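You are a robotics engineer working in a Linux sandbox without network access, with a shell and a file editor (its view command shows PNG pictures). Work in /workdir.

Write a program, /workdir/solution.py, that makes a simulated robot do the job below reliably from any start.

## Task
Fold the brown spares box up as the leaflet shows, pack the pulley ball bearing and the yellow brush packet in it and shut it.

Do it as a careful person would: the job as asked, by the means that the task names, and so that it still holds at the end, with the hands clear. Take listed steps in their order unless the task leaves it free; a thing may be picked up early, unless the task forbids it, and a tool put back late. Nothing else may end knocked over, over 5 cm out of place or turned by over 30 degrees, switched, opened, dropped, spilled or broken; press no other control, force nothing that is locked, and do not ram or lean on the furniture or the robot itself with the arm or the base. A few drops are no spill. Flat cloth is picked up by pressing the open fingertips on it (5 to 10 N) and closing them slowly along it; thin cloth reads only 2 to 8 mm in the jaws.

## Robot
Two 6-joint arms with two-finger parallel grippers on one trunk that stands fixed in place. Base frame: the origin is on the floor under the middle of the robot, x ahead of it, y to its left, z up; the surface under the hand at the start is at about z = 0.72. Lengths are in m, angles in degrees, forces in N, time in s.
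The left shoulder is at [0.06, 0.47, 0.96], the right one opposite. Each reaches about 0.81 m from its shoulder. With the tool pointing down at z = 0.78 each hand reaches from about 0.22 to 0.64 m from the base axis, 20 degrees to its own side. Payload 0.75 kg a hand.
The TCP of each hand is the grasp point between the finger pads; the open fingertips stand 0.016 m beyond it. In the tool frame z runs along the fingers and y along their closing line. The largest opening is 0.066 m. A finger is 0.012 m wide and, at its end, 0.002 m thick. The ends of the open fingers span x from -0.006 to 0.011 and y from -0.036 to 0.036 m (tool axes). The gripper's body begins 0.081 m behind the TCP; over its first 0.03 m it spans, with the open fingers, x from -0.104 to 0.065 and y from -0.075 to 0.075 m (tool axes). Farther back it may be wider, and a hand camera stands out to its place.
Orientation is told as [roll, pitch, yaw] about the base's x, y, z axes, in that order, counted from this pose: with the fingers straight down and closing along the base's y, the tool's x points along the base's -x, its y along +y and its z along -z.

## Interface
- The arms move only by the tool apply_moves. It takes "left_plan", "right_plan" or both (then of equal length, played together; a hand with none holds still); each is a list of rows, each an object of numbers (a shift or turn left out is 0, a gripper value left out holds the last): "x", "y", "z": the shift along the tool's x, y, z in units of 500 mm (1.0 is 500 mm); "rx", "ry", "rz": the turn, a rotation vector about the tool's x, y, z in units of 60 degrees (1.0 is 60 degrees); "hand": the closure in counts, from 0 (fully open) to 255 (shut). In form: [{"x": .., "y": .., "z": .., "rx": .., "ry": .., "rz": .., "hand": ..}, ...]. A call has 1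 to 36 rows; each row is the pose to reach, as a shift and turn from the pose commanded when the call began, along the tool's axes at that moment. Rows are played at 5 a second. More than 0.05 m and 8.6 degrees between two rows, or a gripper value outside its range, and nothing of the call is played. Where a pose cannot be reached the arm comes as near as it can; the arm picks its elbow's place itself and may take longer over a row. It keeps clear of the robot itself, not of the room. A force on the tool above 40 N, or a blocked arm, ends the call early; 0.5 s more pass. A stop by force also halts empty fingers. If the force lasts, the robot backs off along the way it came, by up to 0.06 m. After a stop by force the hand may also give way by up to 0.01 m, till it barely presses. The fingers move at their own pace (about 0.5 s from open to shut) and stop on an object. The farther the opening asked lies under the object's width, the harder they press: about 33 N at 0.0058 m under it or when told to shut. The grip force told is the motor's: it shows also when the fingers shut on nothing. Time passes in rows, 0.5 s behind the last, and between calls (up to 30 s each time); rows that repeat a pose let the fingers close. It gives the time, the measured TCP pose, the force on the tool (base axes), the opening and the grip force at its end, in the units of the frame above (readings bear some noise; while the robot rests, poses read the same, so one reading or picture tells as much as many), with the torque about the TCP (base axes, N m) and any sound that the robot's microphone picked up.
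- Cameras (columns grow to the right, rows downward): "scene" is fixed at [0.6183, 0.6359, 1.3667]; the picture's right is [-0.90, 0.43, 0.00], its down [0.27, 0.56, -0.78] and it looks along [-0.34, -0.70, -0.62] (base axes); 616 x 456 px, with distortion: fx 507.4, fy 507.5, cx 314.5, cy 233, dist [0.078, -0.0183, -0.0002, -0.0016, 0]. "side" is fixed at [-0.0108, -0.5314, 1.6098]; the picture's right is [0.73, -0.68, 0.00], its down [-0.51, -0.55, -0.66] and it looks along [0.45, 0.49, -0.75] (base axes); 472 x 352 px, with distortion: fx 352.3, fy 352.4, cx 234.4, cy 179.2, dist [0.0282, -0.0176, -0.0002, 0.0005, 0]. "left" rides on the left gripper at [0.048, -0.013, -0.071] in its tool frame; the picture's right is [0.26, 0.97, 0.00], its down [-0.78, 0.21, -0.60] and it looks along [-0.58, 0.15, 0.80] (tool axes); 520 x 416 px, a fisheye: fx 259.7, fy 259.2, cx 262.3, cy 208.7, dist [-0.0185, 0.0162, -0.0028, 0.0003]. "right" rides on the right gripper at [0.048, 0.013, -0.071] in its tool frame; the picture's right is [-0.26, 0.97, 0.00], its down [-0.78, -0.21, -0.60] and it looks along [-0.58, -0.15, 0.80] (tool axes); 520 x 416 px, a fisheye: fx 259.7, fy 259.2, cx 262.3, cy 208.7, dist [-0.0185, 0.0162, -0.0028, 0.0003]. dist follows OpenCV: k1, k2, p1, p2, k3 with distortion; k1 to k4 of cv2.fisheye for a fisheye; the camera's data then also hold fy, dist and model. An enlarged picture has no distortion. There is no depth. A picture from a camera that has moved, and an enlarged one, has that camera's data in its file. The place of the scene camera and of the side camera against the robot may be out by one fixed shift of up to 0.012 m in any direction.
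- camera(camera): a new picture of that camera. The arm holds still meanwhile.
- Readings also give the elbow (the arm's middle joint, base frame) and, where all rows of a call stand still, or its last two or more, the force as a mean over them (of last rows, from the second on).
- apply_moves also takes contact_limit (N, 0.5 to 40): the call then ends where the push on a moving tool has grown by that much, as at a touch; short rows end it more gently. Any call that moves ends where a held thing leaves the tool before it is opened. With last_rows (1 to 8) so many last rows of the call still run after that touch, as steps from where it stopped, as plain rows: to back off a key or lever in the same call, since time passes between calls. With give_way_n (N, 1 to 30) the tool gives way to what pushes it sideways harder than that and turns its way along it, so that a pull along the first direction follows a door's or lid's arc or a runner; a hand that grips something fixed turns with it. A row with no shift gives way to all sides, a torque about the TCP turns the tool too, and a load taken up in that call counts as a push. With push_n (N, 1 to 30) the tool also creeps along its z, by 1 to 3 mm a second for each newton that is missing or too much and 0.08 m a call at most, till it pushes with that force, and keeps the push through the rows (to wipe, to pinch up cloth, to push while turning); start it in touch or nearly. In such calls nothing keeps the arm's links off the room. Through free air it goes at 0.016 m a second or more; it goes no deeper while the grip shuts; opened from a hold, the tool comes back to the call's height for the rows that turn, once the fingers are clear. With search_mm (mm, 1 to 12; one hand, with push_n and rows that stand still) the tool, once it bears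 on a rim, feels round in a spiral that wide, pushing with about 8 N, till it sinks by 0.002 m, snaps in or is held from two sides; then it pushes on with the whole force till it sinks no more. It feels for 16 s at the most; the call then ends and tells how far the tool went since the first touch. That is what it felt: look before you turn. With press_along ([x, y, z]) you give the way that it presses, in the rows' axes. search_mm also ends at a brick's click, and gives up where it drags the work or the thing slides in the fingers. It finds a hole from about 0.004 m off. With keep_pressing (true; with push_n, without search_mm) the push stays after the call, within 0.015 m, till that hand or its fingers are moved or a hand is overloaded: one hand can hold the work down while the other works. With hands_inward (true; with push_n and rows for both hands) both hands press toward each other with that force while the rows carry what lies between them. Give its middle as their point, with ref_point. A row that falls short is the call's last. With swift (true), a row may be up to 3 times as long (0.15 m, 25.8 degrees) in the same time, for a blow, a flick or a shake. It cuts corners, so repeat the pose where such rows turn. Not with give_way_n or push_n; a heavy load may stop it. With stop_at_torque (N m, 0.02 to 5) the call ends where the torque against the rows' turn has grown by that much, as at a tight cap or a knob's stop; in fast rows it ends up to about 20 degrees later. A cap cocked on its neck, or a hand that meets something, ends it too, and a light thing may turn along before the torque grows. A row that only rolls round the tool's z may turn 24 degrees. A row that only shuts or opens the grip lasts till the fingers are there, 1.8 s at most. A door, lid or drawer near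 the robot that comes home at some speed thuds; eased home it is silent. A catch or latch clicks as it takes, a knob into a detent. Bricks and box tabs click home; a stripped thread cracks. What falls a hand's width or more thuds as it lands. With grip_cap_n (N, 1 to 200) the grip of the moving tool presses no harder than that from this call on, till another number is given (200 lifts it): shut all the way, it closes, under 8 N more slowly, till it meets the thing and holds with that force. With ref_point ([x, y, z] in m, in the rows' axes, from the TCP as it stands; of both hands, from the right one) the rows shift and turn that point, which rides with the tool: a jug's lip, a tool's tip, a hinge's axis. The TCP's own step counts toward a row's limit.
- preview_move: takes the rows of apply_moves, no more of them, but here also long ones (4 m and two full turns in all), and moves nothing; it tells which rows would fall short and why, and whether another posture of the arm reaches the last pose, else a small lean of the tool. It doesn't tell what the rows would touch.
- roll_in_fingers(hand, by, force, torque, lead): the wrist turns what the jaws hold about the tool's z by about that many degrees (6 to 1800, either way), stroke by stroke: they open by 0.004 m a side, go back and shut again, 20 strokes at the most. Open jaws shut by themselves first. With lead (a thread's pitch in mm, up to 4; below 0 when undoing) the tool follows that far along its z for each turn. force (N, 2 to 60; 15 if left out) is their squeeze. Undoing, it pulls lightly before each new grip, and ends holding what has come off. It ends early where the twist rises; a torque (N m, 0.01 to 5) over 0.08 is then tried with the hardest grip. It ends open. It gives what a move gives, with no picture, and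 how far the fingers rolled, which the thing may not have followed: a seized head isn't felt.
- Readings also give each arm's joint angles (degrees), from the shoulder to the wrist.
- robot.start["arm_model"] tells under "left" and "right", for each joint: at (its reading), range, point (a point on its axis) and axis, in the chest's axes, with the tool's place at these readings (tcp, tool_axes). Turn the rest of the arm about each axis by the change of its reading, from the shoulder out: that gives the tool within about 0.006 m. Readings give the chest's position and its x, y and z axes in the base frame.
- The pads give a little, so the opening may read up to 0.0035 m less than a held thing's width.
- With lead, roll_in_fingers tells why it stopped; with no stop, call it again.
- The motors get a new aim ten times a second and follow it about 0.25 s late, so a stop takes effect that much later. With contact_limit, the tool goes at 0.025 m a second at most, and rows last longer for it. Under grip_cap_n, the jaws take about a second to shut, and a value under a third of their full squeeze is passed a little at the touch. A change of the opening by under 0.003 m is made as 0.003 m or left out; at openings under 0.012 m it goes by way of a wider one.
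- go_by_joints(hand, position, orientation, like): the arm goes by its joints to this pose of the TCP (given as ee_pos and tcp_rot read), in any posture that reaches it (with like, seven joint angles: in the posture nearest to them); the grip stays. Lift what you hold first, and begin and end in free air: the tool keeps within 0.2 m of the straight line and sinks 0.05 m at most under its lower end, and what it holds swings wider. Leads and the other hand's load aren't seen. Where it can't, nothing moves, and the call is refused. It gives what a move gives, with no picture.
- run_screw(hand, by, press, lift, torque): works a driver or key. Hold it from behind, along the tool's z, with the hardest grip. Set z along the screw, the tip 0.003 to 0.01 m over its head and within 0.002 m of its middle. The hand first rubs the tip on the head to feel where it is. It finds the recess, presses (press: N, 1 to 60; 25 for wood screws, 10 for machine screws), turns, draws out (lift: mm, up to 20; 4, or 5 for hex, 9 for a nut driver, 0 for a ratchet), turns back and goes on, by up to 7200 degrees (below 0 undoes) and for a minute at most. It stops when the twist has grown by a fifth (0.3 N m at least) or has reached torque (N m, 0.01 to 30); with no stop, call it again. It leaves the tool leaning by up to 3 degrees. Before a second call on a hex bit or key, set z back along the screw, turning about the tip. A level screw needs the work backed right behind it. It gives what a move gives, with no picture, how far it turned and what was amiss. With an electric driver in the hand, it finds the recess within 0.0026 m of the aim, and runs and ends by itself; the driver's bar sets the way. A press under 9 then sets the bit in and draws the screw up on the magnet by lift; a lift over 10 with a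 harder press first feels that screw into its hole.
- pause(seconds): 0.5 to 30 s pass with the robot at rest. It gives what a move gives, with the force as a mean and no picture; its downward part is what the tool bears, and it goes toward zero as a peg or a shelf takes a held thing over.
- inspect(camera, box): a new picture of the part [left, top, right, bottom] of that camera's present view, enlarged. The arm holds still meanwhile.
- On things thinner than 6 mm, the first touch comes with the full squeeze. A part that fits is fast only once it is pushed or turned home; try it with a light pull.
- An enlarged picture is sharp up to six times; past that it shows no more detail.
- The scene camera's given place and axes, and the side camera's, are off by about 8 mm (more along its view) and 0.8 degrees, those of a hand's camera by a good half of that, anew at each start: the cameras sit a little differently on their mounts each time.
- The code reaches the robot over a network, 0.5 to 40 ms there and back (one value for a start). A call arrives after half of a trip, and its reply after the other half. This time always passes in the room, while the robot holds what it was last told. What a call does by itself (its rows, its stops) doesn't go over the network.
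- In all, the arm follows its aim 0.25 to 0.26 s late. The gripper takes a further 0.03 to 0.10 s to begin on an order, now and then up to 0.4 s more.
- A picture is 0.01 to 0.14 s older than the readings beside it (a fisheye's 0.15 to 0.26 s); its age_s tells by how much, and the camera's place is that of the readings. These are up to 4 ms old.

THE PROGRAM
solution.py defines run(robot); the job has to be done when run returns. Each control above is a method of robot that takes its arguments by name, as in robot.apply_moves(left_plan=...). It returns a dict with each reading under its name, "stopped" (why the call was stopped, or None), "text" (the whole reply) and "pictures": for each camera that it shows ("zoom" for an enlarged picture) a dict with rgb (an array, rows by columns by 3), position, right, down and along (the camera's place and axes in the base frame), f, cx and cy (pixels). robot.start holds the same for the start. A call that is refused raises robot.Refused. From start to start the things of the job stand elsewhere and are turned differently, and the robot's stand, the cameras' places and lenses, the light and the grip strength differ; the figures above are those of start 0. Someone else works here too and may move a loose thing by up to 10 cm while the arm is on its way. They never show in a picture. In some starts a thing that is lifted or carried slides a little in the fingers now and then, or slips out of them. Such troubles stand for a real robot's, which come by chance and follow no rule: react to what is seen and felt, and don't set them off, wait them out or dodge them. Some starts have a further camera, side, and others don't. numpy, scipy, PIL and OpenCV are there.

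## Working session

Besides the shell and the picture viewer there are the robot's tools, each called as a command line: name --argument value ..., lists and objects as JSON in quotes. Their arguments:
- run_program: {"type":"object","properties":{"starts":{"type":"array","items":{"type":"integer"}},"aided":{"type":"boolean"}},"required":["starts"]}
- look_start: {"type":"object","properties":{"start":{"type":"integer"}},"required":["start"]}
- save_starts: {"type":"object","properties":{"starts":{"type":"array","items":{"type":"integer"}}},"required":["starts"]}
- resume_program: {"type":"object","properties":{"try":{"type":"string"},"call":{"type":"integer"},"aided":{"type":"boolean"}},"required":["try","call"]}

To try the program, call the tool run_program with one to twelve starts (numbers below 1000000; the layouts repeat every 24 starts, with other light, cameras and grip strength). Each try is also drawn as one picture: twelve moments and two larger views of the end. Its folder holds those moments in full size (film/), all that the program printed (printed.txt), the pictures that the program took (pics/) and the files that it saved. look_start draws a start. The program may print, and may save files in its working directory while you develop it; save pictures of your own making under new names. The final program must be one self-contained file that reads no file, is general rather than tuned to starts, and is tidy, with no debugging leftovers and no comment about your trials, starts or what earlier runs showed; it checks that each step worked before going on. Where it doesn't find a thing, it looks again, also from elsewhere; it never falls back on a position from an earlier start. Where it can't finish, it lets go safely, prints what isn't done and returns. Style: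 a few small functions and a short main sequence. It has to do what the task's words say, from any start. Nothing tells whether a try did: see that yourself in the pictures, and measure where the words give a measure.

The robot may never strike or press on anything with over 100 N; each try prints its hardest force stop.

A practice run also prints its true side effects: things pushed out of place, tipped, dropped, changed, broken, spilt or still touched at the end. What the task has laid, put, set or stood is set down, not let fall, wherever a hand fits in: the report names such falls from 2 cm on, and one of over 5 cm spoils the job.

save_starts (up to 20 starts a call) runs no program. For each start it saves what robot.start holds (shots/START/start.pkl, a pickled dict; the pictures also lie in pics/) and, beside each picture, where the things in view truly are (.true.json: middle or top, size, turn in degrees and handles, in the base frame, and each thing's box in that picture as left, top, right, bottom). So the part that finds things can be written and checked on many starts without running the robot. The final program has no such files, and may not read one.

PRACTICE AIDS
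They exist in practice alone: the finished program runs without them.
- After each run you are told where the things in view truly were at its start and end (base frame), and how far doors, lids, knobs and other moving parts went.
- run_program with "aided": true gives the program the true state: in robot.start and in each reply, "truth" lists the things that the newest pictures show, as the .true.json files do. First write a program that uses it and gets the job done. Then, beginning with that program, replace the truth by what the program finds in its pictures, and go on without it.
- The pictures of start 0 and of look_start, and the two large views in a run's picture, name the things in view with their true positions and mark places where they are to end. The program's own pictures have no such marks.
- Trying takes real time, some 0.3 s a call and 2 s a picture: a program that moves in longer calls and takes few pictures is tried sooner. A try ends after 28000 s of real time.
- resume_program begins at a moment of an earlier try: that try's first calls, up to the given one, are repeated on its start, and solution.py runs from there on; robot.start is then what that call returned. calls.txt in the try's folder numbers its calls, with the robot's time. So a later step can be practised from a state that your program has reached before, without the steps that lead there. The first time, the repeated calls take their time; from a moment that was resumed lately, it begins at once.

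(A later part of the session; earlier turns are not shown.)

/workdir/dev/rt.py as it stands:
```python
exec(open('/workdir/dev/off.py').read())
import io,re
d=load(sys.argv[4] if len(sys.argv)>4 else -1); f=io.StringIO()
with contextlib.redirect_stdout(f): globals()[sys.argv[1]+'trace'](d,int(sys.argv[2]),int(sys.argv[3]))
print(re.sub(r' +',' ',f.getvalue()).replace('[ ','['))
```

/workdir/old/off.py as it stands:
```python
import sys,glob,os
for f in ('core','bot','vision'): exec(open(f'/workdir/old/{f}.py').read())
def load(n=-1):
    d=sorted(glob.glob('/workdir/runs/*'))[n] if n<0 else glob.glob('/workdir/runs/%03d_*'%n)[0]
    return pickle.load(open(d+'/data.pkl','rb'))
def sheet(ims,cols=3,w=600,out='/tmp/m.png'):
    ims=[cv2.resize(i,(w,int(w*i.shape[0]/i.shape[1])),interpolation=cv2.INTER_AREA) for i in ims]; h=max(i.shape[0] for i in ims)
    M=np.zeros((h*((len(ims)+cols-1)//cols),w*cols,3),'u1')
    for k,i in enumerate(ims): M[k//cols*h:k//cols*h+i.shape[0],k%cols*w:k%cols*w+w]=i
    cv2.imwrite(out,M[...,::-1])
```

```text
truly, at the end (base frame, m): brown spares box middle [0.333, 0.006, 0.721], turned 1.0 degrees; pulley ball bearing middle [0.474, 0.352, 0.731], turned 26.0 degrees; brown spares box inside top [0.333, 0.007, 0.723], turned 1.0 degrees; yellow brush packet middle [0.523, -0.237, 0.731], turned 179.0 degrees; brown spares box lid flap middle [0.328, 0.234, 0.722], turned to 0.6 degrees (shut 90.0, open 0.0); brown spares box lid middle [0.33, 0.163, 0.722], turned to -0.1 degrees (shut 90.0, open 0.0); brown spares box right lid wing middle [0.421, 0.167, 0.722], turned to 0.2 degrees (shut 90.0, open 0.0); brown spares box left lid wing middle [0.238, 0.163, 0.722], turned to 0.3 degrees (shut 90.0, open 0.0); brown spares box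 wall top middle [0.334, -0.081, 0.756], turned to 19.2 degrees (shut 90.0, open 0.0); brown spares box inner wall middle [0.334, -0.066, 0.77], turned to 72.6 degrees (shut 90.0, open 0.0); brown spares box back wall middle [0.331, 0.087, 0.722], turned to 0.1 degrees (shut 90.0, open 0.0); brown spares box right back ear middle [0.392, 0.067, 0.742], turned to 85.7 degrees (shut 90.0, open 0.0); brown spares box front wall middle [0.334, -0.068, 0.737], turned to 52.9 degrees (shut 90.0, open 0.0); brown spares box left back ear middle [0.271, 0.064, 0.742], turned to 85.9 degrees (shut 90.0, open 0.0); brown spares box right front ear middle [0.392, -0.052, 0.742], turned to 88.2 degrees (shut 90.0, open 0.0); brown spares box left front ear middle [0.275, -0.055, 0.743], turned to 87.9 degrees (shut 90.0, open 0.0)
truly, parts that move: brown spares box left front ear turns from 90 (shut) to 0 (open) degrees: -0 at the start, -25.5 to 149.8 on the way, 87.9 at the end; brown spares box right back ear turns from 90 (shut) to 0 (open) degrees: 0 at the start, -27.8 to 150.6 on the way, 85.7 at the end; brown spares box right side turns from 90 (shut) to 0 (open) degrees: 0 at the start, 0 to 145.9 on the way, 86.2 at the end; brown spares box left side turns from 90 (shut) to 0 (open) degrees: 0 at the start, -0.1 to 145.1 on the way, 85.6 at the end; brown spares box right lid wing turns from 90 (shut) to 0 (open) degrees: 0 at the start, 0 to 0.2 on the way, 0.2 at the end; brown spares box inner wall turns from 90 (shut) to 0 (open) degrees: 0 at the start, 0 to 129.3 on the way, 72.6 at the end; brown spares box wall top turns from 90 (shut) to 0 (open) degrees: -0 at the start, -0 to 60.6 on the way, 19.2 at the end; brown spares box front wall turns from 90 (shut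) to 0 (open) degrees: -0 at the start, -0.2 to 91.8 on the way, 52.9 at the end

start 28: the program ran to its end; ended at 1165 s after 600 calls; force stops 2, the hardest at 42 N; side effects: none; picture: runs/062_start28/film.png
truly, at the start (base frame, m): brown spares box middle [0.358, 0.15, 0.721], turned -62.0 degrees; pulley ball bearing middle [0.574, 0.334, 0.731], turned 160.0 degrees; brown spares box inside top [0.36, 0.15, 0.723], turned -62.0 degrees; yellow brush packet middle [0.333, -0.031, 0.731], turned 5.0 degrees; brown spares box right front ear middle [0.332, 0.022, 0.721], turned to -0.0 degrees (shut 90.0, open 0.0); brown spares box left lid wing middle [0.457, 0.305, 0.721], turned to 0.0 degrees (shut 90.0, open 0.0); brown spares box left back ear middle [0.383, 0.276, 0.721], turned to 0.0 degrees (shut 90.0, open 0.0); brown spares box inner wall middle [0.246, 0.091, 0.721], turned to -0.0 degrees (shut 90.0, open 0.0); brown spares box wall top middle [0.266, 0.101, 0.721], turned to -0.0 degrees (shut 90.0, open 0.0); brown spares box front wall middle [0.286, 0.112, 0.721], turned to -0.0 degrees (shut 90.0, open 0.0); brown spares box right side middle [0.405, 0.06, 0.721], turned to 0.0 degrees (shut 90.0, open 0.0); brown spares box lid middle [0.497, 0.223, 0.721], turned to -0.0 degrees (shut 90.0, open 0.0); brown spares box left side middle [0.311, 0.239, 0.721], turned to 0.0 degrees (shut 90.0, open 0.0); brown spares box lid flap middle [0.561, 0.256, 0.721], turned to 0.0 degrees (shut 90.0, open 0.0); brown spares box back wall middle [0.43, 0.187, 0.721], turned to -0.0 degrees (shut 90.0, open 0.0); brown spares box right back ear middle [0.476, 0.098, 0.721], turned to 0.0 degrees (shut 90.0, open 0.0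)
truly, at the end (base frame, m): brown spares box middle [0.338, 0.013, 0.721], turned 1.0 degrees; pulley ball bearing middle [0.557, 0.431, 0.731], turned 160.0 degrees; brown spares box inside top [0.338, 0.015, 0.723], turned 1.0 degrees; yellow brush packet middle [0.304, -0.284, 0.731], turned 4.0 degrees; brown spares box lid flap middle [0.335, 0.242, 0.722], turned to 0.4 degrees (shut 90.0, open 0.0); brown spares box lid middle [0.336, 0.171, 0.722], turned to 0.1 degrees (shut 90.0, open 0.0); brown spares box right lid wing middle [0.427, 0.174, 0.722], turned to 0.4 degrees (shut 90.0, open 0.0); brown spares box left lid wing middle [0.245, 0.172, 0.722], turned to 0.4 degrees (shut 90.0, open 0.0); brown spares box wall top middle [0.339, -0.073, 0.756], turned to 20.7 degrees (shut 90.0, open 0.0); brown spares box inner wall middle [0.339, -0.058, 0.77], turned to 72.8 degrees (shut 90.0, open 0.0); brown spares box back wall middle [0.337, 0.095, 0.722], turned to 0.1 degrees (shut 90.0, open 0.0); brown spares box right back ear middle [0.397, 0.073, 0.742], turned to 89.0 degrees (shut 90.0, open 0.0); brown spares box left back ear middle [0.276, 0.073, 0.743], turned to 84.8 degrees (shut 90.0, open 0.0); brown spares box front wall middle [0.339, -0.06, 0.737], turned to 52.4 degrees (shut 90.0, open 0.0); brown spares box right front ear middle [0.397, -0.045, 0.742], turned to 88.2 degrees (shut 90.0, open 0.0); brown spares box left front ear middle [0.28, -0.047, 0.743], turned to 86.2 degrees (shut 90.0, open 0.0)
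truly, parts that move: brown spares box right front ear turns from 90 (shut) to 0 (open) degrees: -0 at the start, -33.2 to 151.8 on the way, 88.2 at the end; brown spares box left lid wing turns from 90 (shut) to 0 (open) degrees: 0 at the start, 0 to 0.4 on the way, 0.4 at the end; brown spares box left back ear turns from 90 (shut) to 0 (open) degrees: 0 at the start, -26.4 to 149.7 on the way, 84.8 at the end; brown spares box inner wall turns from 90 (shut) to 0 (open) degrees: -0 at the start, -0 to 128 on the way, 72.8 at the end; brown spares box wall top turns from 90 (shut) to 0 (open) degrees: -0 at the start, -0 to 60.3 on the way, 20.7 at the end; brown spares box front wall turns from 90 (shut) to 0 (open) degrees: -0 at the start, -0.2 to 90.7 on the way, 52.4 at the end; brown spares box right side turns from 90 (shut) to 0 (open) degrees: 0 at the start, -0.1 to 147.6 on the way, 87.5 at the end; brown spares box lid turns from 90 (shut) to 0 (open) degrees: -0 at the start, -0.3 to 1.1 on the way, 0.1 at the end

start 29: the program ran to its end; ended at 1147 s after 578 calls; force stops 0; side effects: none; picture: runs/062_start29/film.png
truly, at the start (base frame, m): brown spares box middle [0.298, -0.029, 0.721], turned -64.0 degrees; pulley ball bearing middle [0.338, 0.191, 0.731], turned -116.0 degrees; brown spares box inside top [0.299, -0.028, 0.723], turned -64.0 degrees; yellow brush packet middle [0.306, -0.195, 0.731], turned 153.0 degrees; brown spares box left lid wing middle [0.402, 0.122, 0.721], turned to 0.0 degrees (shut 90.0, open 0.0); brown spares box left back ear middle [0.327, 0.097, 0.721], turned to 0.0 degrees (shut 90.0, open 0.0); brown spares box lid middle [0.44, 0.039, 0.721], turned to -0.0 degrees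 (shut 90.0, open 0.0); brown spares box back wall middle [0.371, 0.006, 0.721], turned to -0.0 degrees (shut 90.0, open 0.0); brown spares box lid flap middle [0.504, 0.07, 0.721], turned to 0.0 degrees (shut 90.0, open 0.0); brown spares box left side middle [0.254, 0.062, 0.721], turned to 0.0 degrees (shut 90.0, open 0.0); brown spares box right lid wing middle [0.481, -0.042, 0.721], turned to 0.0 degrees (shut 90.0, open 0.0); brown spares box right side middle [0.342, -0.12, 0.721], turned to 0.0 degrees (shut 90.0, open 0.0); brown spares box right back ear middle [0.414, -0.085, 0.721], turned to 0.0 degrees (shut 90.0, open 0.0); brown spares box right front ear middle [0.267, -0.156, 0.721], turned to -0.0 degrees (shut 90.0, open 0.0); brown spares box left front ear middle [0.18, 0.026, 0.721], turned to -0.0 degrees (shut 90.0, open 0.0); brown spares box front wall middle [0.225, -0.064, 0.721], turned to -0.0 degrees (shut 90.0, open 0.0)
truly, at the end (base frame, m): brown spares box middle [0.311, -0.002, 0.721], turned -14.0 degrees; pulley ball bearing middle [0.287, 0.013, 0.734], turned -29.0 degrees; brown spares box inside top [0.311, -0.001, 0.723], turned -14.0 degrees; yellow brush packet middle [0.343, 0.003, 0.734], turned -177.0 degrees; leaflet middle [0.637, -0.403, 0.853], turned -79.0 degrees; brown spares box right front ear middle [0.352, -0.073, 0.741], turned to 89.5 degrees (shut 90.0, open 0.0); brown spares box wall top middle [0.297, -0.059, 0.761], turned to 80.7 degrees (shut 90.0, open 0.0); brown spares box front wall middle [0.296, -0.062, 0.741], turned to 89.3 degrees (shut 90.0, open 0.0); brown spares box inner wall middle [0.298, -0.055, 0.742], turned to 98.2 degrees (shut 90.0, open 0.0); brown spares box lid flap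 middle [0.299, -0.051, 0.743], turned to 84.9 degrees (shut 90.0, open 0.0); brown spares box back wall middle [0.326, 0.058, 0.741], turned to 86.9 degrees (shut 90.0, open 0.0); brown spares box left back ear middle [0.268, 0.069, 0.741], turned to 89.5 degrees (shut 90.0, open 0.0); brown spares box right back ear middle [0.383, 0.04, 0.741], turned to 89.3 degrees (shut 90.0, open 0.0); brown spares box right side middle [0.39, -0.022, 0.741], turned to 89.6 degrees (shut 90.0, open 0.0); brown spares box left front ear middle [0.241, -0.045, 0.741], turned to 89.5 degrees (shut 90.0, open 0.0); brown spares box right lid wing middle [0.386, -0.016, 0.745], turned to 92.5 degrees (shut 90.0, open 0.0)
truly, parts that move: brown spares box left lid wing turns from 90 (shut) to 0 (open) degrees: 0 at the start, 0 to 163.7 on the way, 95.6 at the end; brown spares box left back ear turns from 90 (shut) to 0 (open) degrees: 0 at the start, -27.9 to 150.5 on the way, 89.5 at the end; brown spares box lid turns from 90 (shut) to 0 (open) degrees: -0 at the start, -0.1 to 94.4 on the way, 94.4 at the end; brown spares box back wall turns from 90 (shut) to 0 (open) degrees: -0 at the start, -0.2 to 90.7 on the way, 86.9 at the end; brown spares box lid flap turns from 90 (shut) to 0 (open) degrees: 0 at the start, -0.1 to 102.7 on the way, 84.9 at the end; brown spares box left side turns from 90 (shut) to 0 (open) degrees: 0 at the start, 0 to 146.4 on the way, 89.3 at the end; brown spares box right lid wing turns from 90 (shut) to 0 (open) degrees: 0 at the start, 0 to 157.5 on the way, 92.5 at the end; brown spares box right side turns from 90 (shut) to 0 (open) degrees: 0 at the start, -0.1 to 146.3 on the way, 89.6 at the end

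start 30: the program ran to its end; ended at 1273 s after 654 calls; force stops 0; side effects: none; picture: runs/062_start30/film.png
truly, at the start (base frame, m): brown spares box middle [0.332, -0.018, 0.721], turned -81.0 degrees; pulley ball bearing middle [0.489, 0.179, 0.731], turned 162.0 degrees; brown spares box inside top [0.334, -0.018, 0.723], turned -81.0 degrees; yellow brush packet middle [0.452, -0.19, 0.731], turned -163.0 degrees; brown spares box right side middle [0.349, -0.118, 0.721], turned to 0.0 degrees (shut 90.0, open 0.0); brown spares box right front ear middle [0.267, -0.131, 0.721], turned to -0.0 degrees (shut 90.0, open 0.0); brown spares box right back ear middle [0.428, -0.105, 0.721], turned to 0.0 degrees (shut 90.0, open 0.0); brown spares box front wall middle [0.252, -0.032, 0.721], turned to -0.0 degrees (shut 90.0, open 0.0); brown spares box wall top middle [0.229, -0.035, 0.721], turned to -0.0 degrees (shut 90.0, open 0.0); brown spares box inner wall middle [0.207, -0.039, 0.721], turned to 0.0 degrees (shut 90.0, open 0.0); brown spares box back wall middle [0.412, -0.005, 0.721], turned to -0.0 degrees (shut 90.0, open 0.0); brown spares box right lid wing middle [0.505, -0.083, 0.721], turned to 0.0 degrees (shut 90.0, open 0.0); brown spares box left side middle [0.316, 0.081, 0.721], turned to 0.0 degrees (shut 90.0, open 0.0); brown spares box left front ear middle [0.234, 0.068, 0.721], turned to -0.0 degrees (shut 90.0, open 0.0); brown spares box lid middle [0.487, 0.007, 0.721], turned to -0.0 degrees (shut 90.0, open 0.0); brown spares box left back ear middle [0.395, 0.094, 0.721], turned to 0.0 degrees (shut 90.0, open 0.0)
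truly, at the end (base frame, m): brown spares box middle [0.338, 0.028, 0.722], turned 0.0 degrees; pulley ball bearing middle [0.56, 0.314, 0.731], turned 162.0 degrees; brown spares box inside top [0.338, 0.029, 0.723], turned 0.0 degrees; yellow brush packet middle [0.47, -0.261, 0.731], turned -113.0 degrees; brown spares box lid flap middle [0.339, 0.256, 0.722], turned to 0.3 degrees (shut 90.0, open 0.0); brown spares box lid middle [0.338, 0.185, 0.722], turned to 0.0 degrees (shut 90.0, open 0.0); brown spares box right lid wing middle [0.43, 0.187, 0.722], turned to 0.0 degrees (shut 90.0, open 0.0); brown spares box left lid wing middle [0.247, 0.188, 0.722], turned to 0.0 degrees (shut 90.0, open 0.0); brown spares box back wall middle [0.338, 0.109, 0.721], turned to -0.0 degrees (shut 90.0, open 0.0); brown spares box inner wall middle [0.337, -0.059, 0.777], turned to 43.1 degrees (shut 90.0, open 0.0); brown spares box right back ear middle [0.399, 0.087, 0.743], turned to 85.5 degrees (shut 90.0, open 0.0); brown spares box left back ear middle [0.276, 0.087, 0.744], turned to 86.8 degrees (shut 90.0, open 0.0); brown spares box wall top middle [0.337, -0.06, 0.755], turned to 0.7 degrees (shut 90.0, open 0.0); brown spares box front wall middle [0.337, -0.046, 0.737], turned to 52.9 degrees (shut 90.0, open 0.0); brown spares box right front ear middle [0.396, -0.031, 0.743], turned to 89.5 degrees (shut 90.0, open 0.0); brown spares box right side middle [0.421, 0.027, 0.741], turned to 85.0 degrees (shut 90.0, open 0.0)
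truly, parts that move: brown spares box right side turns from 90 (shut) to 0 (open) degrees: 0 at the start, -0.1 to 146.3 on the way, 85 at the end; brown spares box right front ear turns from 90 (shut) to 0 (open) degrees: -0 at the start, -27.9 to 150.5 on the way, 89.5 at the end; brown spares box right back ear turns from 90 (shut) to 0 (open) degrees: 0 at the start, -27.9 to 150.1 on the way, 85.5 at the end; brown spares box front wall turns from 90 (shut) to 0 (open) degrees: -0 at the start, -0.1 to 93.3 on the way, 52.9 at the end; brown spares box wall top turns from 90 (shut) to 0 (open) degrees: -0 at the start, -12.8 to 60.9 on the way, 0.7 at the end; brown spares box inner wall turns from 90 (shut) to 0 (open) degrees: 0 at the start, 0 to 121.6 on the way, 43.1 at the end; brown spares box back wall turns from 90 (shut) to 0 (open) degrees: -0 at the start, -0.1 to 7.7 on the way, -0 at the end; brown spares box right lid wing turns from 90 (shut) to 0 (open) degrees: 0 at the start, 0 to 0.1 on the way, 0 at the end

start 31: the program ran to its end; ended at 1148 s after 589 calls; force stops 3, the hardest at 46 N; side effects: none; picture: runs/062_start31/film.png
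truly, at the start (base frame, m): brown spares box middle [0.327, -0.017, 0.721], turned -129.0 degrees; pulley ball bearing middle [0.399, 0.208, 0.731], turned 121.0 degrees; brown spares box inside top [0.328, -0.018, 0.723], turned -129.0 degrees; yellow brush packet middle [0.277, -0.275, 0.731], turned 130.0 degrees; brown spares box right lid wing middle [0.394, -0.189, 0.721], turned to 0.0 degrees (shut 90.0, open 0.0); brown spares box right back ear middle [0.327, -0.146, 0.721], turned to 0.0 degrees (shut 90.0, open 0.0); brown spares box lid middle [0.45, -0.116, 0.721], turned to 0.0 degrees (shut 90.0, open 0.0); brown spares box back wall middle [0.39, -0.068, 0.721], turned to -0.0 degrees (shut 90.0, open 0.0); brown spares box lid flap middle [0.505, -0.161, 0.721], turned to -0.0 degrees (shut 90.0, open 0.0); brown spares box left front ear middle [0.326, 0.113, 0.722], turned to 0.0 degrees (shut 90.0, open 0.0); brown spares box right side middle [0.264, -0.096, 0.721], turned to 0.0 degrees (shut 90.0, open 0.0); brown spares box left side middle [0.391, 0.061, 0.721], turned to 0.0 degrees (shut 90.0, open 0.0); brown spares box front wall middle [0.264, 0.034, 0.722], turned to -0.0 degrees (shut 90.0, open 0.0); brown spares box wall top middle [0.246, 0.048, 0.722], turned to 0.0 degrees (shut 90.0, open 0.0); brown spares box inner wall middle [0.228, 0.062, 0.722], turned to 0.0 degrees (shut 90.0, open 0.0); brown spares box left lid wing middle [0.509, -0.046, 0.721], turned to 0.0 degrees (shut 90.0, open 0.0)
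truly, at the end (base frame, m): brown spares box middle [0.338, 0.02, 0.721], turned 1.0 degrees; pulley ball bearing middle [0.455, 0.363, 0.731], turned 121.0 degrees; brown spares box inside top [0.338, 0.022, 0.723], turned 1.0 degrees; yellow brush packet middle [0.277, -0.275, 0.731], turned 130.0 degrees; brown spares box lid flap middle [0.336, 0.249, 0.722], turned to 0.1 degrees (shut 90.0, open 0.0); leaflet middle [0.59, -0.403, 0.853], turned -73.0 degrees; brown spares box lid middle [0.337, 0.178, 0.722], turned to -0.0 degrees (shut 90.0, open 0.0); brown spares box right lid wing middle [0.428, 0.181, 0.722], turned to 0.2 degrees (shut 90.0, open 0.0); brown spares box left lid wing middle [0.245, 0.179, 0.722], turned to 0.1 degrees (shut 90.0, open 0.0); brown spares box wall top middle [0.339, -0.065, 0.756], turned to 24.2 degrees (shut 90.0, open 0.0); brown spares box back wall middle [0.337, 0.102, 0.722], turned to 0.0 degrees (shut 90.0, open 0.0); brown spares box right back ear middle [0.399, 0.08, 0.743], turned to 87.4 degrees (shut 90.0, open 0.0); brown spares box inner wall middle [0.339, -0.049, 0.769], turned to 71.9 degrees (shut 90.0, open 0.0); brown spares box left back ear middle [0.277, 0.08, 0.743], turned to 85.8 degrees (shut 90.0, open 0.0); brown spares box front wall middle [0.339, -0.053, 0.737], turned to 53.4 degrees (shut 90.0, open 0.0); brown spares box right front ear middle [0.398, -0.038, 0.743], turned to 86.8 degrees (shut 90.0, open 0.0)
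truly, parts that move: brown spares box right lid wing turns from 90 (shut) to 0 (open) degrees: 0 at the start, 0 to 0.3 on the way, 0.2 at the end; brown spares box right back ear turns from 90 (shut) to 0 (open) degrees: 0 at the start, -20.3 to 150.3 on the way, 87.4 at the end; brown spares box lid turns from 90 (shut) to 0 (open) degrees: 0 at the start, -0.4 to 1.9 on the way, -0 at the end; brown spares box back wall turns from 90 (shut) to 0 (open) degrees: -0 at the start, -0.2 to 6.6 on the way, 0 at the end; brown spares box lid flap turns from 90 (shut) to 0 (open) degrees: -0 at the start, -0 to 0.1 on the way, 0.1 at the end; brown spares box left front ear turns from 90 (shut) to 0 (open) degrees: 0 at the start, -23 to 150.4 on the way, 87.1 at the end; brown spares box right side turns from 90 (shut) to 0 (open) degrees: 0 at the start, 0 to 143.2 on the way, 84.8 at the end; brown spares box left side turns from 90 (shut) to 0 (open) degrees: 0 at the start, 0 to 144.1 on the way, 84.9 at the end

start 32: the program ran to its end; ended at 1661 s after 910 calls; force stops 1, the hardest at 40 N; side effects: none; picture: runs/062_start32/film.png
truly, at the start (base frame, m): brown spares box middle [0.334, -0.076, 0.721], turned -83.0 degrees; pulley ball bearing middle [0.406, 0.209, 0.731], turned -98.0 degrees; brown spares box inside top [0.336, -0.076, 0.723], turned -83.0 degrees; yellow brush packet middle [0.423, -0.239, 0.731], turned -47.0 degrees; leaflet middle [0.641, -0.42, 0.853], turned -94.0 degrees; brown spares box left side middle [0.322, 0.024, 0.721], turned to 0.0 degrees (shut 90.0, open 0.0); brown spares box left back ear middle [0.402, 0.033, 0.721], turned to 0.0 degrees (shut 90.0, open 0.0); brown spares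 box left front ear middle [0.24, 0.014, 0.721], turned to -0.0 degrees (shut 90.0, open 0.0); brown spares box left lid wing middle [0.482, 0.033, 0.721], turned to 0.0 degrees (shut 90.0, open 0.0); brown spares box back wall middle [0.415, -0.067, 0.721], turned to -0.0 degrees (shut 90.0, open 0.0); brown spares box right back ear middle [0.426, -0.167, 0.721], turned to 0.0 degrees (shut 90.0, open 0.0); brown spares box front wall middle [0.253, -0.086, 0.721], turned to -0.0 degrees (shut 90.0, open 0.0); brown spares box right lid wing middle [0.503, -0.148, 0.721], turned to 0.0 degrees (shut 90.0, open 0.0); brown spares box wall top middle [0.23, -0.088, 0.721], turned to -0.0 degrees (shut 90.0, open 0.0); brown spares box lid middle [0.49, -0.058, 0.721], turned to -0.0 degrees (shut 90.0, open 0.0); brown spares box right side middle [0.346, -0.177, 0.721], turned to 0.0 degrees (shut 90.0, open 0.0)
truly, at the end (base frame, m): brown spares box middle [0.307, -0.004, 0.721], turned -10.0 degrees; pulley ball bearing middle [0.285, 0.012, 0.734], turned -9.0 degrees; brown spares box inside top [0.307, -0.002, 0.723], turned -10.0 degrees; yellow brush packet middle [0.339, -0.003, 0.734], turned 42.0 degrees; leaflet middle [0.641, -0.42, 0.853], turned -94.0 degrees; brown spares box wall top middle [0.296, -0.062, 0.761], turned to 85.9 degrees (shut 90.0, open 0.0); brown spares box right front ear middle [0.352, -0.072, 0.74], turned to 89.5 degrees (shut 90.0, open 0.0); brown spares box front wall middle [0.296, -0.065, 0.741], turned to 89.2 degrees (shut 90.0, open 0.0); brown spares box inner wall middle [0.297, -0.058, 0.742], turned to 93.0 degrees (shut 90.0, open 0.0); brown spares box lid flap middle [0.298, -0.053, 0.744], turned to 85.4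 degrees (shut 90.0, open 0.0); brown spares box back wall middle [0.318, 0.058, 0.741], turned to 86.8 degrees (shut 90.0, open 0.0); brown spares box left back ear middle [0.259, 0.064, 0.741], turned to 89.2 degrees (shut 90.0, open 0.0); brown spares box right back ear middle [0.375, 0.043, 0.74], turned to 89.3 degrees (shut 90.0, open 0.0); brown spares box left front ear middle [0.24, -0.051, 0.741], turned to 89.5 degrees (shut 90.0, open 0.0); brown spares box right side middle [0.386, -0.019, 0.741], turned to 91.1 degrees (shut 90.0, open 0.0); brown spares box right lid wing middle [0.383, -0.013, 0.745], turned to 90.2 degrees (shut 90.0, open 0.0)
truly, parts that move: brown spares box left side turns from 90 (shut) to 0 (open) degrees: 0 at the start, -0.1 to 145.3 on the way, 89.1 at the end; brown spares box left back ear turns from 90 (shut) to 0 (open) degrees: 0 at the start, -26.3 to 150.3 on the way, 89.2 at the end; brown spares box left front ear turns from 90 (shut) to 0 (open) degrees: -0 at the start, -26.3 to 149.9 on the way, 89.5 at the end; brown spares box left lid wing turns from 90 (shut) to 0 (open) degrees: 0 at the start, 0 to 161.2 on the way, 89.7 at the end; brown spares box back wall turns from 90 (shut) to 0 (open) degrees: -0 at the start, -0.3 to 90.7 on the way, 86.8 at the end; brown spares box right back ear turns from 90 (shut) to 0 (open) degrees: 0 at the start, -26.3 to 149.5 on the way, 89.3 at the end; brown spares box front wall turns from 90 (shut) to 0 (open) degrees: -0 at the start, -0.1 to 94.9 on the way, 89.2 at the end; brown spares box right lid wing turns from 90 (shut) to 0 (open) degrees: 0 at the start, 0 to 154.4 on the way, 90.2 at the end

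start 38: the program ran to its end; ended at 1209 s after 614 calls; force stops 0; side effects: none; picture: runs/062_start38/film.png
truly, at the start (base frame, m): brown spares box middle [0.354, -0.036, 0.721], turned -110.0 degrees; pulley ball bearing middle [0.239, 0.162, 0.731], turned 176.0 degrees; brown spares box inside top [0.356, -0.036, 0.723], turned -110.0 degrees; yellow brush packet middle [0.413, -0.212, 0.731], turned 42.0 degrees; brown spares box left front ear middle [0.31, 0.087, 0.721], turned to -0.0 degrees (shut 90.0, open 0.0); brown spares box left side middle [0.388, 0.06, 0.721], turned to 0.0 degrees (shut 90.0, open 0.0); brown spares box front wall middle [0.278, -0.008, 0.721], turned to -0.0 degrees (shut 90.0, open 0.0); brown spares box wall top middle [0.256, -0.001, 0.721], turned to -0.0 degrees (shut 90.0, open 0.0); brown spares box right back ear middle [0.396, -0.158, 0.721], turned to 0.0 degrees (shut 90.0, open 0.0); brown spares box inner wall middle [0.235, 0.007, 0.721], turned to 0.0 degrees (shut 90.0, open 0.0); brown spares box left back ear middle [0.464, 0.032, 0.721], turned to 0.0 degrees (shut 90.0, open 0.0); brown spares box right side middle [0.32, -0.131, 0.721], turned to 0.0 degrees (shut 90.0, open 0.0); brown spares box right lid wing middle [0.474, -0.175, 0.721], turned to 0.0 degrees (shut 90.0, open 0.0); brown spares box back wall middle [0.431, -0.063, 0.721], turned to -0.0 degrees (shut 90.0, open 0.0); brown spares box right front ear middle [0.243, -0.103, 0.721], turned to -0.0 degrees (shut 90.0, open 0.0); brown spares box left lid wing middle [0.535, -0.004, 0.721], turned to 0.0 degrees (shut 90.0, open 0.0)
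truly, at the end (base frame, m): brown spares box middle [0.302, -0.017, 0.721], turned -14.0 degrees; pulley ball bearing middle [0.279, -0.004, 0.734], turned -97.0 degrees; brown spares box inside top [0.303, -0.015, 0.723], turned -14.0 degrees; brown spares box right front ear middle [0.343, -0.087, 0.741], turned to 89.5 degrees (shut 90.0, open 0.0); brown spares box wall top middle [0.288, -0.074, 0.761], turned to 83.7 degrees (shut 90.0, open 0.0); brown spares box front wall middle [0.287, -0.077, 0.741], turned to 89.2 degrees (shut 90.0, open 0.0); brown spares box inner wall middle [0.289, -0.07, 0.742], turned to 95.2 degrees (shut 90.0, open 0.0); brown spares box lid flap middle [0.29, -0.066, 0.746], turned to 86.1 degrees (shut 90.0, open 0.0); brown spares box back wall middle [0.317, 0.044, 0.741], turned to 86.8 degrees (shut 90.0, open 0.0); brown spares box left back ear middle [0.259, 0.054, 0.741], turned to 89.4 degrees (shut 90.0, open 0.0); brown spares box left front ear middle [0.232, -0.06, 0.741], turned to 89.5 degrees (shut 90.0, open 0.0); leaflet middle [0.696, -0.347, 0.853], turned -106.0 degrees; brown spares box right side middle [0.381, -0.037, 0.741], turned to 90.8 degrees (shut 90.0, open 0.0); brown spares box lid middle [0.304, -0.01, 0.761], turned to 93.1 degrees (shut 90.0, open 0.0); brown spares box left lid wing middle [0.23, 0.006, 0.746], turned to 93.7 degrees (shut 90.0, open 0.0); brown spares box left side middle [0.223, 0.003, 0.741], turned to 88.9 degrees (shut 90.0, open 0.0)
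truly, parts that move: brown spares box left front ear turns from 90 (shut) to 0 (open) degrees: -0 at the start, -24.4 to 150.4 on the way, 89.5 at the end; brown spares box left side turns from 90 (shut) to 0 (open) degrees: 0 at the start, 0 to 144.7 on the way, 88.9 at the end; brown spares box front wall turns from 90 (shut) to 0 (open) degrees: -0 at the start, -0.1 to 90.7 on the way, 89.2 at the end; brown spares box wall top turns from 90 (shut) to 0 (open) degrees: -0 at the start, -0 to 98.2 on the way, 83.7 at the end; brown spares box right back ear turns from 90 (shut) to 0 (open) degrees: 0 at the start, -27.9 to 152.2 on the way, 89.3 at the end; brown spares box inner wall turns from 90 (shut) to 0 (open) degrees: 0 at the start, 0 to 111.6 on the way, 95.2 at the end; brown spares box left back ear turns from 90 (shut) to 0 (open) degrees: 0 at the start, -24.4 to 150.4 on the way, 89.4 at the end; brown spares box right side turns from 90 (shut) to 0 (open) degrees: 0 at the start, -0.1 to 146.1 on the way, 90.8 at the end

start 43: the program ran to its end; ended at 1350 s after 648 calls; force stops 0; side effects: none; picture: runs/062_start43/film.png
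truly, at the start (base frame, m): brown spares box middle [0.399, -0.02, 0.721], turned -9.0 degrees; pulley ball bearing middle [0.325, 0.304, 0.731], turned 34.0 degrees; brown spares box inside top [0.399, -0.018, 0.723], turned -9.0 degrees; yellow brush packet middle [0.377, -0.205, 0.731], turned -129.0 degrees; brown spares box left lid wing middle [0.335, 0.153, 0.721], turned to 0.0 degrees (shut 90.0, open 0.0); brown spares box inner wall middle [0.378, -0.144, 0.721], turned to 0.0 degrees (shut 90.0, open 0.0); brown spares box wall top middle [0.382, -0.122, 0.721], turned to -0.0 degrees (shut 90.0, open 0.0); brown spares box lid flap middle [0.436, 0.206, 0.721], turned to 0.0 degrees (shut 90.0, open 0.0); brown spares box lid middle [0.425, 0.136, 0.721], turned to -0.0 degrees (shut 90.0, open 0.0); brown spares box front wall middle [0.386, -0.1, 0.721], turned to -0.0 degrees (shut 90.0, open 0.0); brown spares box right front ear middle [0.485, -0.117, 0.721], turned to -0.0 degrees (shut 90.0, open 0.0); brown spares box left back ear middle [0.313, 0.076, 0.721], turned to 0.0 degrees (shut 90.0, open 0.0); brown spares box back wall middle [0.412, 0.061, 0.721], turned to -0.0 degrees (shut 90.0, open 0.0); brown spares box left front ear middle [0.286, -0.084, 0.721], turned to -0.0 degrees (shut 90.0, open 0.0); brown spares box right lid wing middle [0.515, 0.123, 0.721], turned to 0.0 degrees (shut 90.0, open 0.0); brown spares box right side middle [0.499, -0.036, 0.721], turned to 0.0 degrees (shut 90.0, open 0.0)
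truly, at the end (base frame, m): brown spares box middle [0.3, -0.002, 0.721], turned -12.0 degrees; pulley ball bearing middle [0.272, 0.012, 0.734], turned 124.0 degrees; brown spares box inside top [0.3, -0.001, 0.723], turned -12.0 degrees; yellow brush packet middle [0.335, 0.0, 0.734], turned -92.0 degrees; brown spares box lid flap middle [0.343, 0.194, 0.793], turned to 67.3 degrees (shut 90.0, open 0.0); brown spares box left lid wing middle [0.258, 0.157, 0.766], turned to 97.0 degrees (shut 90.0, open 0.0); brown spares box lid middle [0.332, 0.145, 0.753], turned to 17.3 degrees (shut 90.0, open 0.0); brown spares box right lid wing middle [0.406, 0.125, 0.766], turned to 93.0 degrees (shut 90.0, open 0.0); brown spares box right front ear middle [0.344, -0.072, 0.741], turned to 89.5 degrees (shut 90.0, open 0.0); brown spares box wall top middle [0.287, -0.06, 0.761], turned to 85.6 degrees (shut 90.0, open 0.0); brown spares box back wall middle [0.317, 0.077, 0.725], turned to 8.9 degrees (shut 90.0, open 0.0); brown spares box front wall middle [0.287, -0.063, 0.741], turned to 89.2 degrees (shut 90.0, open 0.0); brown spares box inner wall middle [0.288, -0.056, 0.742], turned to 93.3 degrees (shut 90.0, open 0.0); brown spares box left back ear middle [0.254, 0.069, 0.741], turned to 84.8 degrees (shut 90.0, open 0.0); brown spares box right back ear middle [0.37, 0.042, 0.741], turned to 89.2 degrees (shut 90.0, open 0.0); brown spares box left front ear middle [0.231, -0.047, 0.741], turned to 89.5 degrees (shut 90.0, open 0.0)
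truly, parts that move: brown spares box left lid wing turns from 90 (shut) to 0 (open) degrees: 0 at the start, 0 to 163.6 on the way, 97 at the end; brown spares box inner wall turns from 90 (shut) to 0 (open) degrees: 0 at the start, 0 to 110.4 on the way, 93.3 at the end; brown spares box wall top turns from 90 (shut) to 0 (open) degrees: -0 at the start, -0 to 97.4 on the way, 85.6 at the end; brown spares box lid flap turns from 90 (shut) to 0 (open) degrees: 0 at the start, -0.1 to 129.6 on the way, 67.3 at the end; brown spares box lid turns from 90 (shut) to 0 (open) degrees: -0 at the start, -0.1 to 17.3 on the way, 17.3 at the end; brown spares box front wall turns from 90 (shut) to 0 (open) degrees: -0 at the start, -0.1 to 92.4 on the way, 89.2 at the end; brown spares box right front ear turns from 90 (shut) to 0 (open) degrees: -0 at the start, -29.5 to 150.7 on the way, 89.5 at the end; brown spares box left back ear turns from 90 (shut) to 0 (open) degrees: 0 at the start, -26.8 to 150.6 on the way, 84.8 at the end
```

```bash
cd /workdir; python dev/summ.py 062 | cut -c1-520
```

```text
== 062_start24 |0@46 |1@59 |2@72 33 86 |3@115 28 86 |4@147 85 |5@175 85 |6@190 86 |7@217 86 |8@232 2/10/3 40/13/2 |9@265 cc 89/83/96 |10@297 17 50 |11@341 27 94 |12@386 38 96 |13@418 |14@436 |15@454 13/25 |16@484 36/127/35 78/47 34/78/63 78/63 19/78/63 78/63 19/78/63 10/76 34/130/52 The box is folded, packed and  calls 669 sim 1341 real 1630 c
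    16: Trouble: the right hand has no hold of the card
    16: * call 571 stopped row 5 (right hand): the force on the tool passed its limit at 40
    16: Trouble: the right hand has no hold of the card
    #668 look [311.7 7.5 76.9] off [6.7 29.5 -0.1] pur 0.96 back=113(34) lid=68(130) flap=3(52) LW=97(112) RW=90(112) RBE=84(172) LBE=89(172)
    16: END front=89 rim=84 inner=95 back=34 lid=130 flap=52 LS=88 LFE=90 LBE=172 LW=112 RS=88 RFE=90 RBE=172 RW=112
== 062_start25 |0@46 |1@59 |2@72 7 24 85 |3@133 5 27 85 |4@183 -8 88 |5@211 86 |6@226 87 |7@253 88 |8@268 0/8/12 40/8/11 |9@303 cc 89/81/98 |10@338 7 34 67 |11@400 7 37 95 |12@462 39 95 |13@494 |14@512 |15@530 0/-0 0/-0 0/-0 0/-0 0/0 0/-0 0/-0 calls 693 sim 1430 real 1717 c
    15: Not done: raise the lid, shut the lid
    15: END front=89 rim=89 inner=90 back=0 lid=-0 flap=67 LS=89 LFE=90 LBE=86 LW=95 RS=92 RFE=90 RBE=88 RW=95
== 062_start26 |0@46 |1@59 |2@72 30 86 |3@114 26 86 |4@147 86 |5@174 86 |6@189 -12 90 |7@216 86 |8@231 0/3/26 34/4/27 |9@264 52/34/73 34/73 43/23/73 52/23/73 46/22/61 53/34/73 34/73 44/19/73 53/19/73 calls 574 sim 1114 real 1475 c
    9: * call 379 stopped row 4 (right hand): the force on the tool passed its limit at 40
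    9: * call 561 stopped row 4 (right hand): the force on the tool passed its limit at 43
    9: Not done: roll the inner wall in, fold up the flap, fold up the right wing, fold up the left wing, pack the bearing, pack the packet, raise the lid, s
    9: END front=53 rim=19 inner=73 back=0 lid=-0 flap=1 LS=86 LFE=88 LBE=86 LW=0 RS=86 RFE=88 RBE=86 RW=0
== 062_start28 |0@46 |1@59 |2@72 7 30 86 |3@132 35 87 |4@165 -11 89 |5@192 85 |6@207 90 |7@234 90 |8@249 1/4/22 39/4/20 |9@282 52/33/73 43/24/73 43/24/73 43/22/73 52/22/73 49/22/73 45/21/73 21/73 52/21/73 calls 600 sim 1165 real 1599 c
    9: * call 451 stopped row 4 (right hand): the force on the tool passed its limit at 42
    9: * call 587 stopped row 4 (right hand): the force on the tool passed its limit at 40
    9: Not done: roll the inner wall in, fold up the flap, fold up the right wing, fold up the left wing, pack the bearing, pack the packet, raise the lid, s
    9: END front=52 rim=21 inner=73 back=0 lid=0 flap=0 LS=85 LFE=86 LBE=85 LW=0 RS=88 RFE=88 RBE=89 RW=0
== 062_start29 |0@46 |1@59 |2@72 7 31 86 |3@132 8 23 86 |4@183 84 |5@211 90 |6@226 -12 89 |7@253 86 |8@268 0/20/3 32/27/3 |9@305 cc 89/79/100 |10@342 8 34 |11@391 28 93 |12@436 37 97 |13@468 |14@486 |15@504 44/11 |16@534 87/94/85 The box is folded, packed and  calls 578 sim 1147 real 1522 c
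    16: END front=89 rim=81 inner=98 back=87 lid=94 flap=85 LS=89 LFE=90 LBE=90 LW=96 RS=90 RFE=90 RBE=89 RW=92
== 062_start30 |0@46 |1@59 |2@72 4 31 84 |3@132 31 86 |4@164 88 |5@192 87 |6@207 90 |7@234 86 |8@249 3/9/4 40/12/3 |9@281 53/34/72 43/20/72 47/20/72 53/17/61 17/61 53/4/44 53/2/43 2/43 53/1/43 calls 654 sim 1273 real 1645 c
    9: Not done: roll the inner wall in, fold up the flap, fold up the right wing, fold up the left wing, pack the bearing, pack the packet, raise the lid, s
    9: END front=53 rim=1 inner=43 back=-0 lid=0 flap=0 LS=82 LFE=89 LBE=87 LW=0 RS=85 RFE=90 RBE=86 RW=0
== 062_start31 |0@46 |1@59 |2@59 6 23 85 |3@120 7 23 84 |4@170 86 |5@198 86 |6@213 87 |7@240 88 |8@255 4/8/3 40/10/2 |9@288 53/32/29 53/11/23 11/23 53/34/72 34/72 44/24/72 53/24/72 44/24/72 24/72 53/24/72 calls 589 sim 1148 real 1574 c
    9: * call 304 stopped row 6 (right hand): the force on the tool passed its limit at 46
    9: * call 494 stopped row 4 (right hand): the force on the tool passed its limit at 40
    9: * call 553 heard thud
    9: * call 576 stopped row 4 (right hand): the force on the tool passed its limit at 40
    9: Not done: roll the inner wall in, fold up the flap, fold up the right wing, fold up the left wing, pack the bearing, pack the packet, raise the lid, s
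    9: END front=53 rim=24 inner=72 back=0 lid=-0 flap=0 LS=85 LFE=87 LBE=86 LW=0 RS=85 RFE=87 RBE=87 RW=0
== 062_start32 |0@46 |1@59 |2@72 8 25 86 |3@133 7 29 86 |4@183 85 |5@211 86 |6@226 85 |7@253 86 |8@268 5/7/1 42/9/0 |9@301 54/33/19 33/19 cc 89/79/100 |10@375 7 31 |11@423 27 91 |12@468 8 41 96 |13@517 |14@535 |15@679 45/10 |16@709 52/52/23 53/54/21 53/54/71 71 87/94/85 The box is folded, packed and  calls 910 sim 1661 real 2174 c
    9: * call 317 stopped row 5 (right hand): the force on the tool passed its limit at 40
    14: Trouble: the packet is no longer where it was
    14: #550 spot packet 0.00 NO
    14: #553 spot packet 0.00 NO
    14: Trouble: the packet is no longer where it was
    14: #571 spot packet 0.00 NO
    14: #574 spot packet 0.00 NO
    14: Trouble: the packet is no longer where it was
    14: #592 spot packet 0.00 NO
    14: #595 spot packet 0.00 NO
    14: Trouble: the packet is no longer where it was
    14: #613 spot packet 0.00 NO
    14: #616 spot packet 0.00 NO
    14: Trouble: the packet is no longer where it was
    14: #634 spot packet 0.00 NO
    14: #637 spot packet 0.00 NO
    14: Trouble: the packet is no longer where it was
    14: #655 spot packet 0.00 NO
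    14: #658 spot packet 0.00 NO
    16: Trouble: the flap has not gone in behind the front wall
    16: END front=89 rim=86 inner=93 back=87 lid=94 flap=85 LS=89 LFE=90 LBE=89 LW=90 RS=91 RFE=90 RBE=89 RW=90
== 062_start38 |0@46 |1@59 |2@72 6 28 85 |3@132 27 86 |4@164 -10 90 |5@192 86 |6@207 89 |7@234 86 |8@249 0/8/14 38/12/12 |9@282 cc 89/82/97 |10@317 5 30 46 |11@378 28 92 |12@423 39 96 |13@455 |14@473 |15@491 37/18 |16@521 51/43/64 87/93/86 The box is folded, packed and  calls 614 sim 1209 real 1517 c
    16: Trouble: the flap has not gone in behind the front wall
    16: END front=89 rim=84 inner=95 back=87 lid=93 flap=86 LS=89 LFE=90 LBE=89 LW=94 RS=91 RFE=90 RBE=89 RW=92
== 062_start43 |0@46 |1@59 |2@72 20 86 |3@124 32 87 |4@156 85 |5@184 85 |6@199 -13 88 |7@226 90 |8@241 3/10/3 40/15/1 |9@274 cc 89/82/97 |10@309 7 30 65 |11@371 29 93 |12@417 40 97 |13@449 |14@467 |15@485 0/0 1/1 12/12 12/14 13/16 9/17 9/17 calls 648 sim 1350 real 1642 c
    15: Not done: raise the lid, shut the lid
    15: END front=89 rim=86 inner=93 back=9 lid=17 flap=67 LS=89 LFE=90 LBE=85 LW=97 RS=90 RFE=90 RBE=89 RW=93
```

```bash
cd /workdir; python dev/rt.py roll 267 286 062_start26; echo; python dev/rt.py roll 284 302 062_start30
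```

```text
267 lead [78 35] [76 36] trail [136 19] F [-2 4] op60 | 34 4 27 ear 88 hinge [38 27] edge [54 61] [338 18 90] t 0 
268 lead [48 46] [48 48] trail [101 18] F [-1 4] op60 | 38 5 29 ear 88 hinge [36 30] edge [47 65] [338 18 90] t 0 
269 lead [15 67] [16 68] trail [60 27] F [-1 5] op60 | 65 7 33 ear 88 hinge [19 43] edge [10 79] [338 18 90] t 0 
270 lead [-13 75] [-10 75] trail [27 30] F [4 5] op60 | 81 9 37 ear 88 hinge [6 47] edge [-16 76] [338 18 90] t 0 
271 lead [-26 65] [-24 66] trail [11 24] F [7 7] op55 | 85 13 51 ear 89 hinge [2 47] edge [-29 66] [338 18 90] t 0 
272 lead [-33 55] [-32 55] trail [5 28] F [5 2] op47 | 91 17 60 ear 90 hinge [-3 47] edge [-38 55] [338 18 90] t 0 
273 lead [-33 41] [-33 43] trail [7 24] F [7 6] op43 | 90 17 87 ear 90 hinge [-2 47] edge [-38 38] [338 18 90] t 0 
274 lead [-31 32] [-31 33] trail [5 25] F [8 5] op36 | 91 18 106 ear 90 hinge [-3 47] edge [-33 26] [338 17 90] t 0 
275 lead [-27 25] [-26 25] trail [3 25] F [10 5] op31 | 88 17 120 ear 89 hinge [0 47] edge [-26 22] [338 17 90] t 0 
276 lead [-23 23] [-21 22] trail [0 23] F [-1 8] op23 | 90 15 129 ear 90 hinge [-2 47] edge [-23 18] [338 17 90] t 0 
277 lead [-18 23] [-15 22] trail [0 23] F [-10 -6] op17 | 91 24 129 ear 90 hinge [-3 47] edge [-19 14] [338 17 90] t 0 
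278 lead [-13 23] [-13 22] trail [-1 23] F [-8 -2] op12 | 91 38 127 ear 90 hinge [-5 46] edge [-14 10] [338 17 90] t 0 
279 lead [-13 22] [-13 22] trail [0 22] F [-10 -5] op13 | 91 40 125 ear 90 hinge [-5 46] edge [-14 10] [339 17 90] t 0 
280 lead [-9 4] [-11 11] trail [0 4] F [8 -1] op9 | 91 58 120 ear 90 hinge [-6 44] edge [-7 8] [339 17 90] t 0 
281 lead [-8 4] [-10 11] trail [0 4] F [-2 -1] op8 | 91 58 121 ear 90 hinge [-6 44] edge [-6 7] [339 17 90] t 0 
282 lead [-8 8] [-10 11] trail [0 8] F [13 2] op8 | 91 60 119 ear 90 hinge [-6 44] edge [-6 7] [339 17 90] t 2 
283 lead [-8 5] [-10 11] trail [0 5] F [-15 -11] op8 | 91 60 119 ear 90 hinge [-6 44] edge [-6 7] [339 17 90] t 0 
284 lead [-13 17] [-13 22] trail [1 18] F [-7 -10] op13 | 90 49 121 ear 90 hinge [-5 45] edge [-11 9] [339 17 90] t 1 
285 lead [-9 18] [-10 22] trail [-1 18] F [-6 -5] op8 | 91 57 122 ear 90 hinge [-6 44] edge [-6 8] [339 17 90] t 1 
286 lead [-9 18] [-11 22] trail [0 18] F [-3 -3] op8 | 91 58 120 ear 90 hinge [-6 44] edge [-7 7] [340 17 90] t 1 


284 lead [74 34] [73 36] trail [131 19] F [-1 5] op60 | 40 12 3 ear 90 hinge [34 32] edge [55 62] [342 15 90] t 0 
285 lead [44 46] [45 48] trail [96 18] F [-1 4] op60 | 46 14 4 ear 90 hinge [30 36] edge [46 69] [342 15 90] t 0 
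286 lead [11 66] [13 68] trail [55 26] F [0 3] op59 | 72 15 4 ear 90 hinge [12 45] edge [12 82] [343 15 90] t 0 
287 lead [-15 74] [-13 75] trail [25 30] F [6 6] op59 | 90 19 6 ear 90 hinge [-2 47] edge [-17 80] [343 15 90] t 0 
288 lead [-29 63] [-28 66] trail [8 22] F [10 6] op55 | 92 35 13 ear 104 hinge [-6 46] edge [-34 69] [343 15 90] t 0 
289 lead [-36 54] [-36 55] trail [2 26] F [6 2] op47 | 93 55 14 ear 108 hinge [-8 44] edge [-43 56] [343 15 90] t 0 
290 lead [-38 45] [-37 43] trail [2 27] F [12 14] op43 | 93 54 36 ear 106 hinge [-8 44] edge [-44 42] [343 15 90] t 0 
291 lead [-37 42] [-33 33] trail [-2 35] F [15 20] op36 | 92 51 47 ear 106 hinge [-7 45] edge [-43 38] [343 15 90] t 0 
292 lead [-34 37] [-29 25] trail [-4 37] F [16 22] op30 | 92 38 71 ear 101 hinge [-6 46] edge [-40 33] [343 15 90] t 0 
293 lead [-25 24] [-23 22] trail [-3 24] F [-3 7] op23 | 90 52 94 ear 92 hinge [-5 45] edge [-26 14] [343 15 90] t 0 
294 lead [-19 23] [-17 22] trail [-3 23] F [-13 -3] op16 | 89 53 108 ear 90 hinge [-5 45] edge [-17 10] [343 15 90] t 0 
295 lead [-12 24] [-13 22] trail [-4 24] F [-5 -5] op9 | 91 57 121 ear 90 hinge [-6 44] edge [-7 8] [343 15 90] t 0 
296 lead [-12 23] [-13 22] trail [-3 23] F [-4 -4] op9 | 91 57 121 ear 90 hinge [-6 44] edge [-7 8] [343 15 90] t 0 
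297 lead [-12 12] [-13 11] trail [-3 12] F [12 8] op8 | 91 60 119 ear 90 hinge [-6 44] edge [-6 7] [343 15 90] t 0 
298 lead [-12 13] [-13 11] trail [-4 13] F [12 10] op8 | 91 60 119 ear 90 hinge [-6 44] edge [-6 7] [343 15 90] t 0 
299 lead [-11 11] [-12 11] trail [-3 11] F [13 5] op8 | 91 61 118 ear 90 hinge [-6 44] edge [-6 7] [343 15 90] t 0 
300 lead [-12 11] [-12 11] trail [-3 11] F [-13 -5] op8 | 91 60 120 ear 90 hinge [-6 44] edge [-6 7] [343 15 90] t 0 
301 lead [-17 19] [-17 22] trail [-2 19] F [-4 -8] op16 | 90 52 115 ear 89 hinge [-5 45] edge [-14 9] [343 15 90] t 0 
302 lead [-11 19] [-12 22] trail [-3 20] F [-11 -3] op8 | 91 58 122 ear 90 hinge [-6 44] edge [-6 8] [343 16 90] t 0 
```

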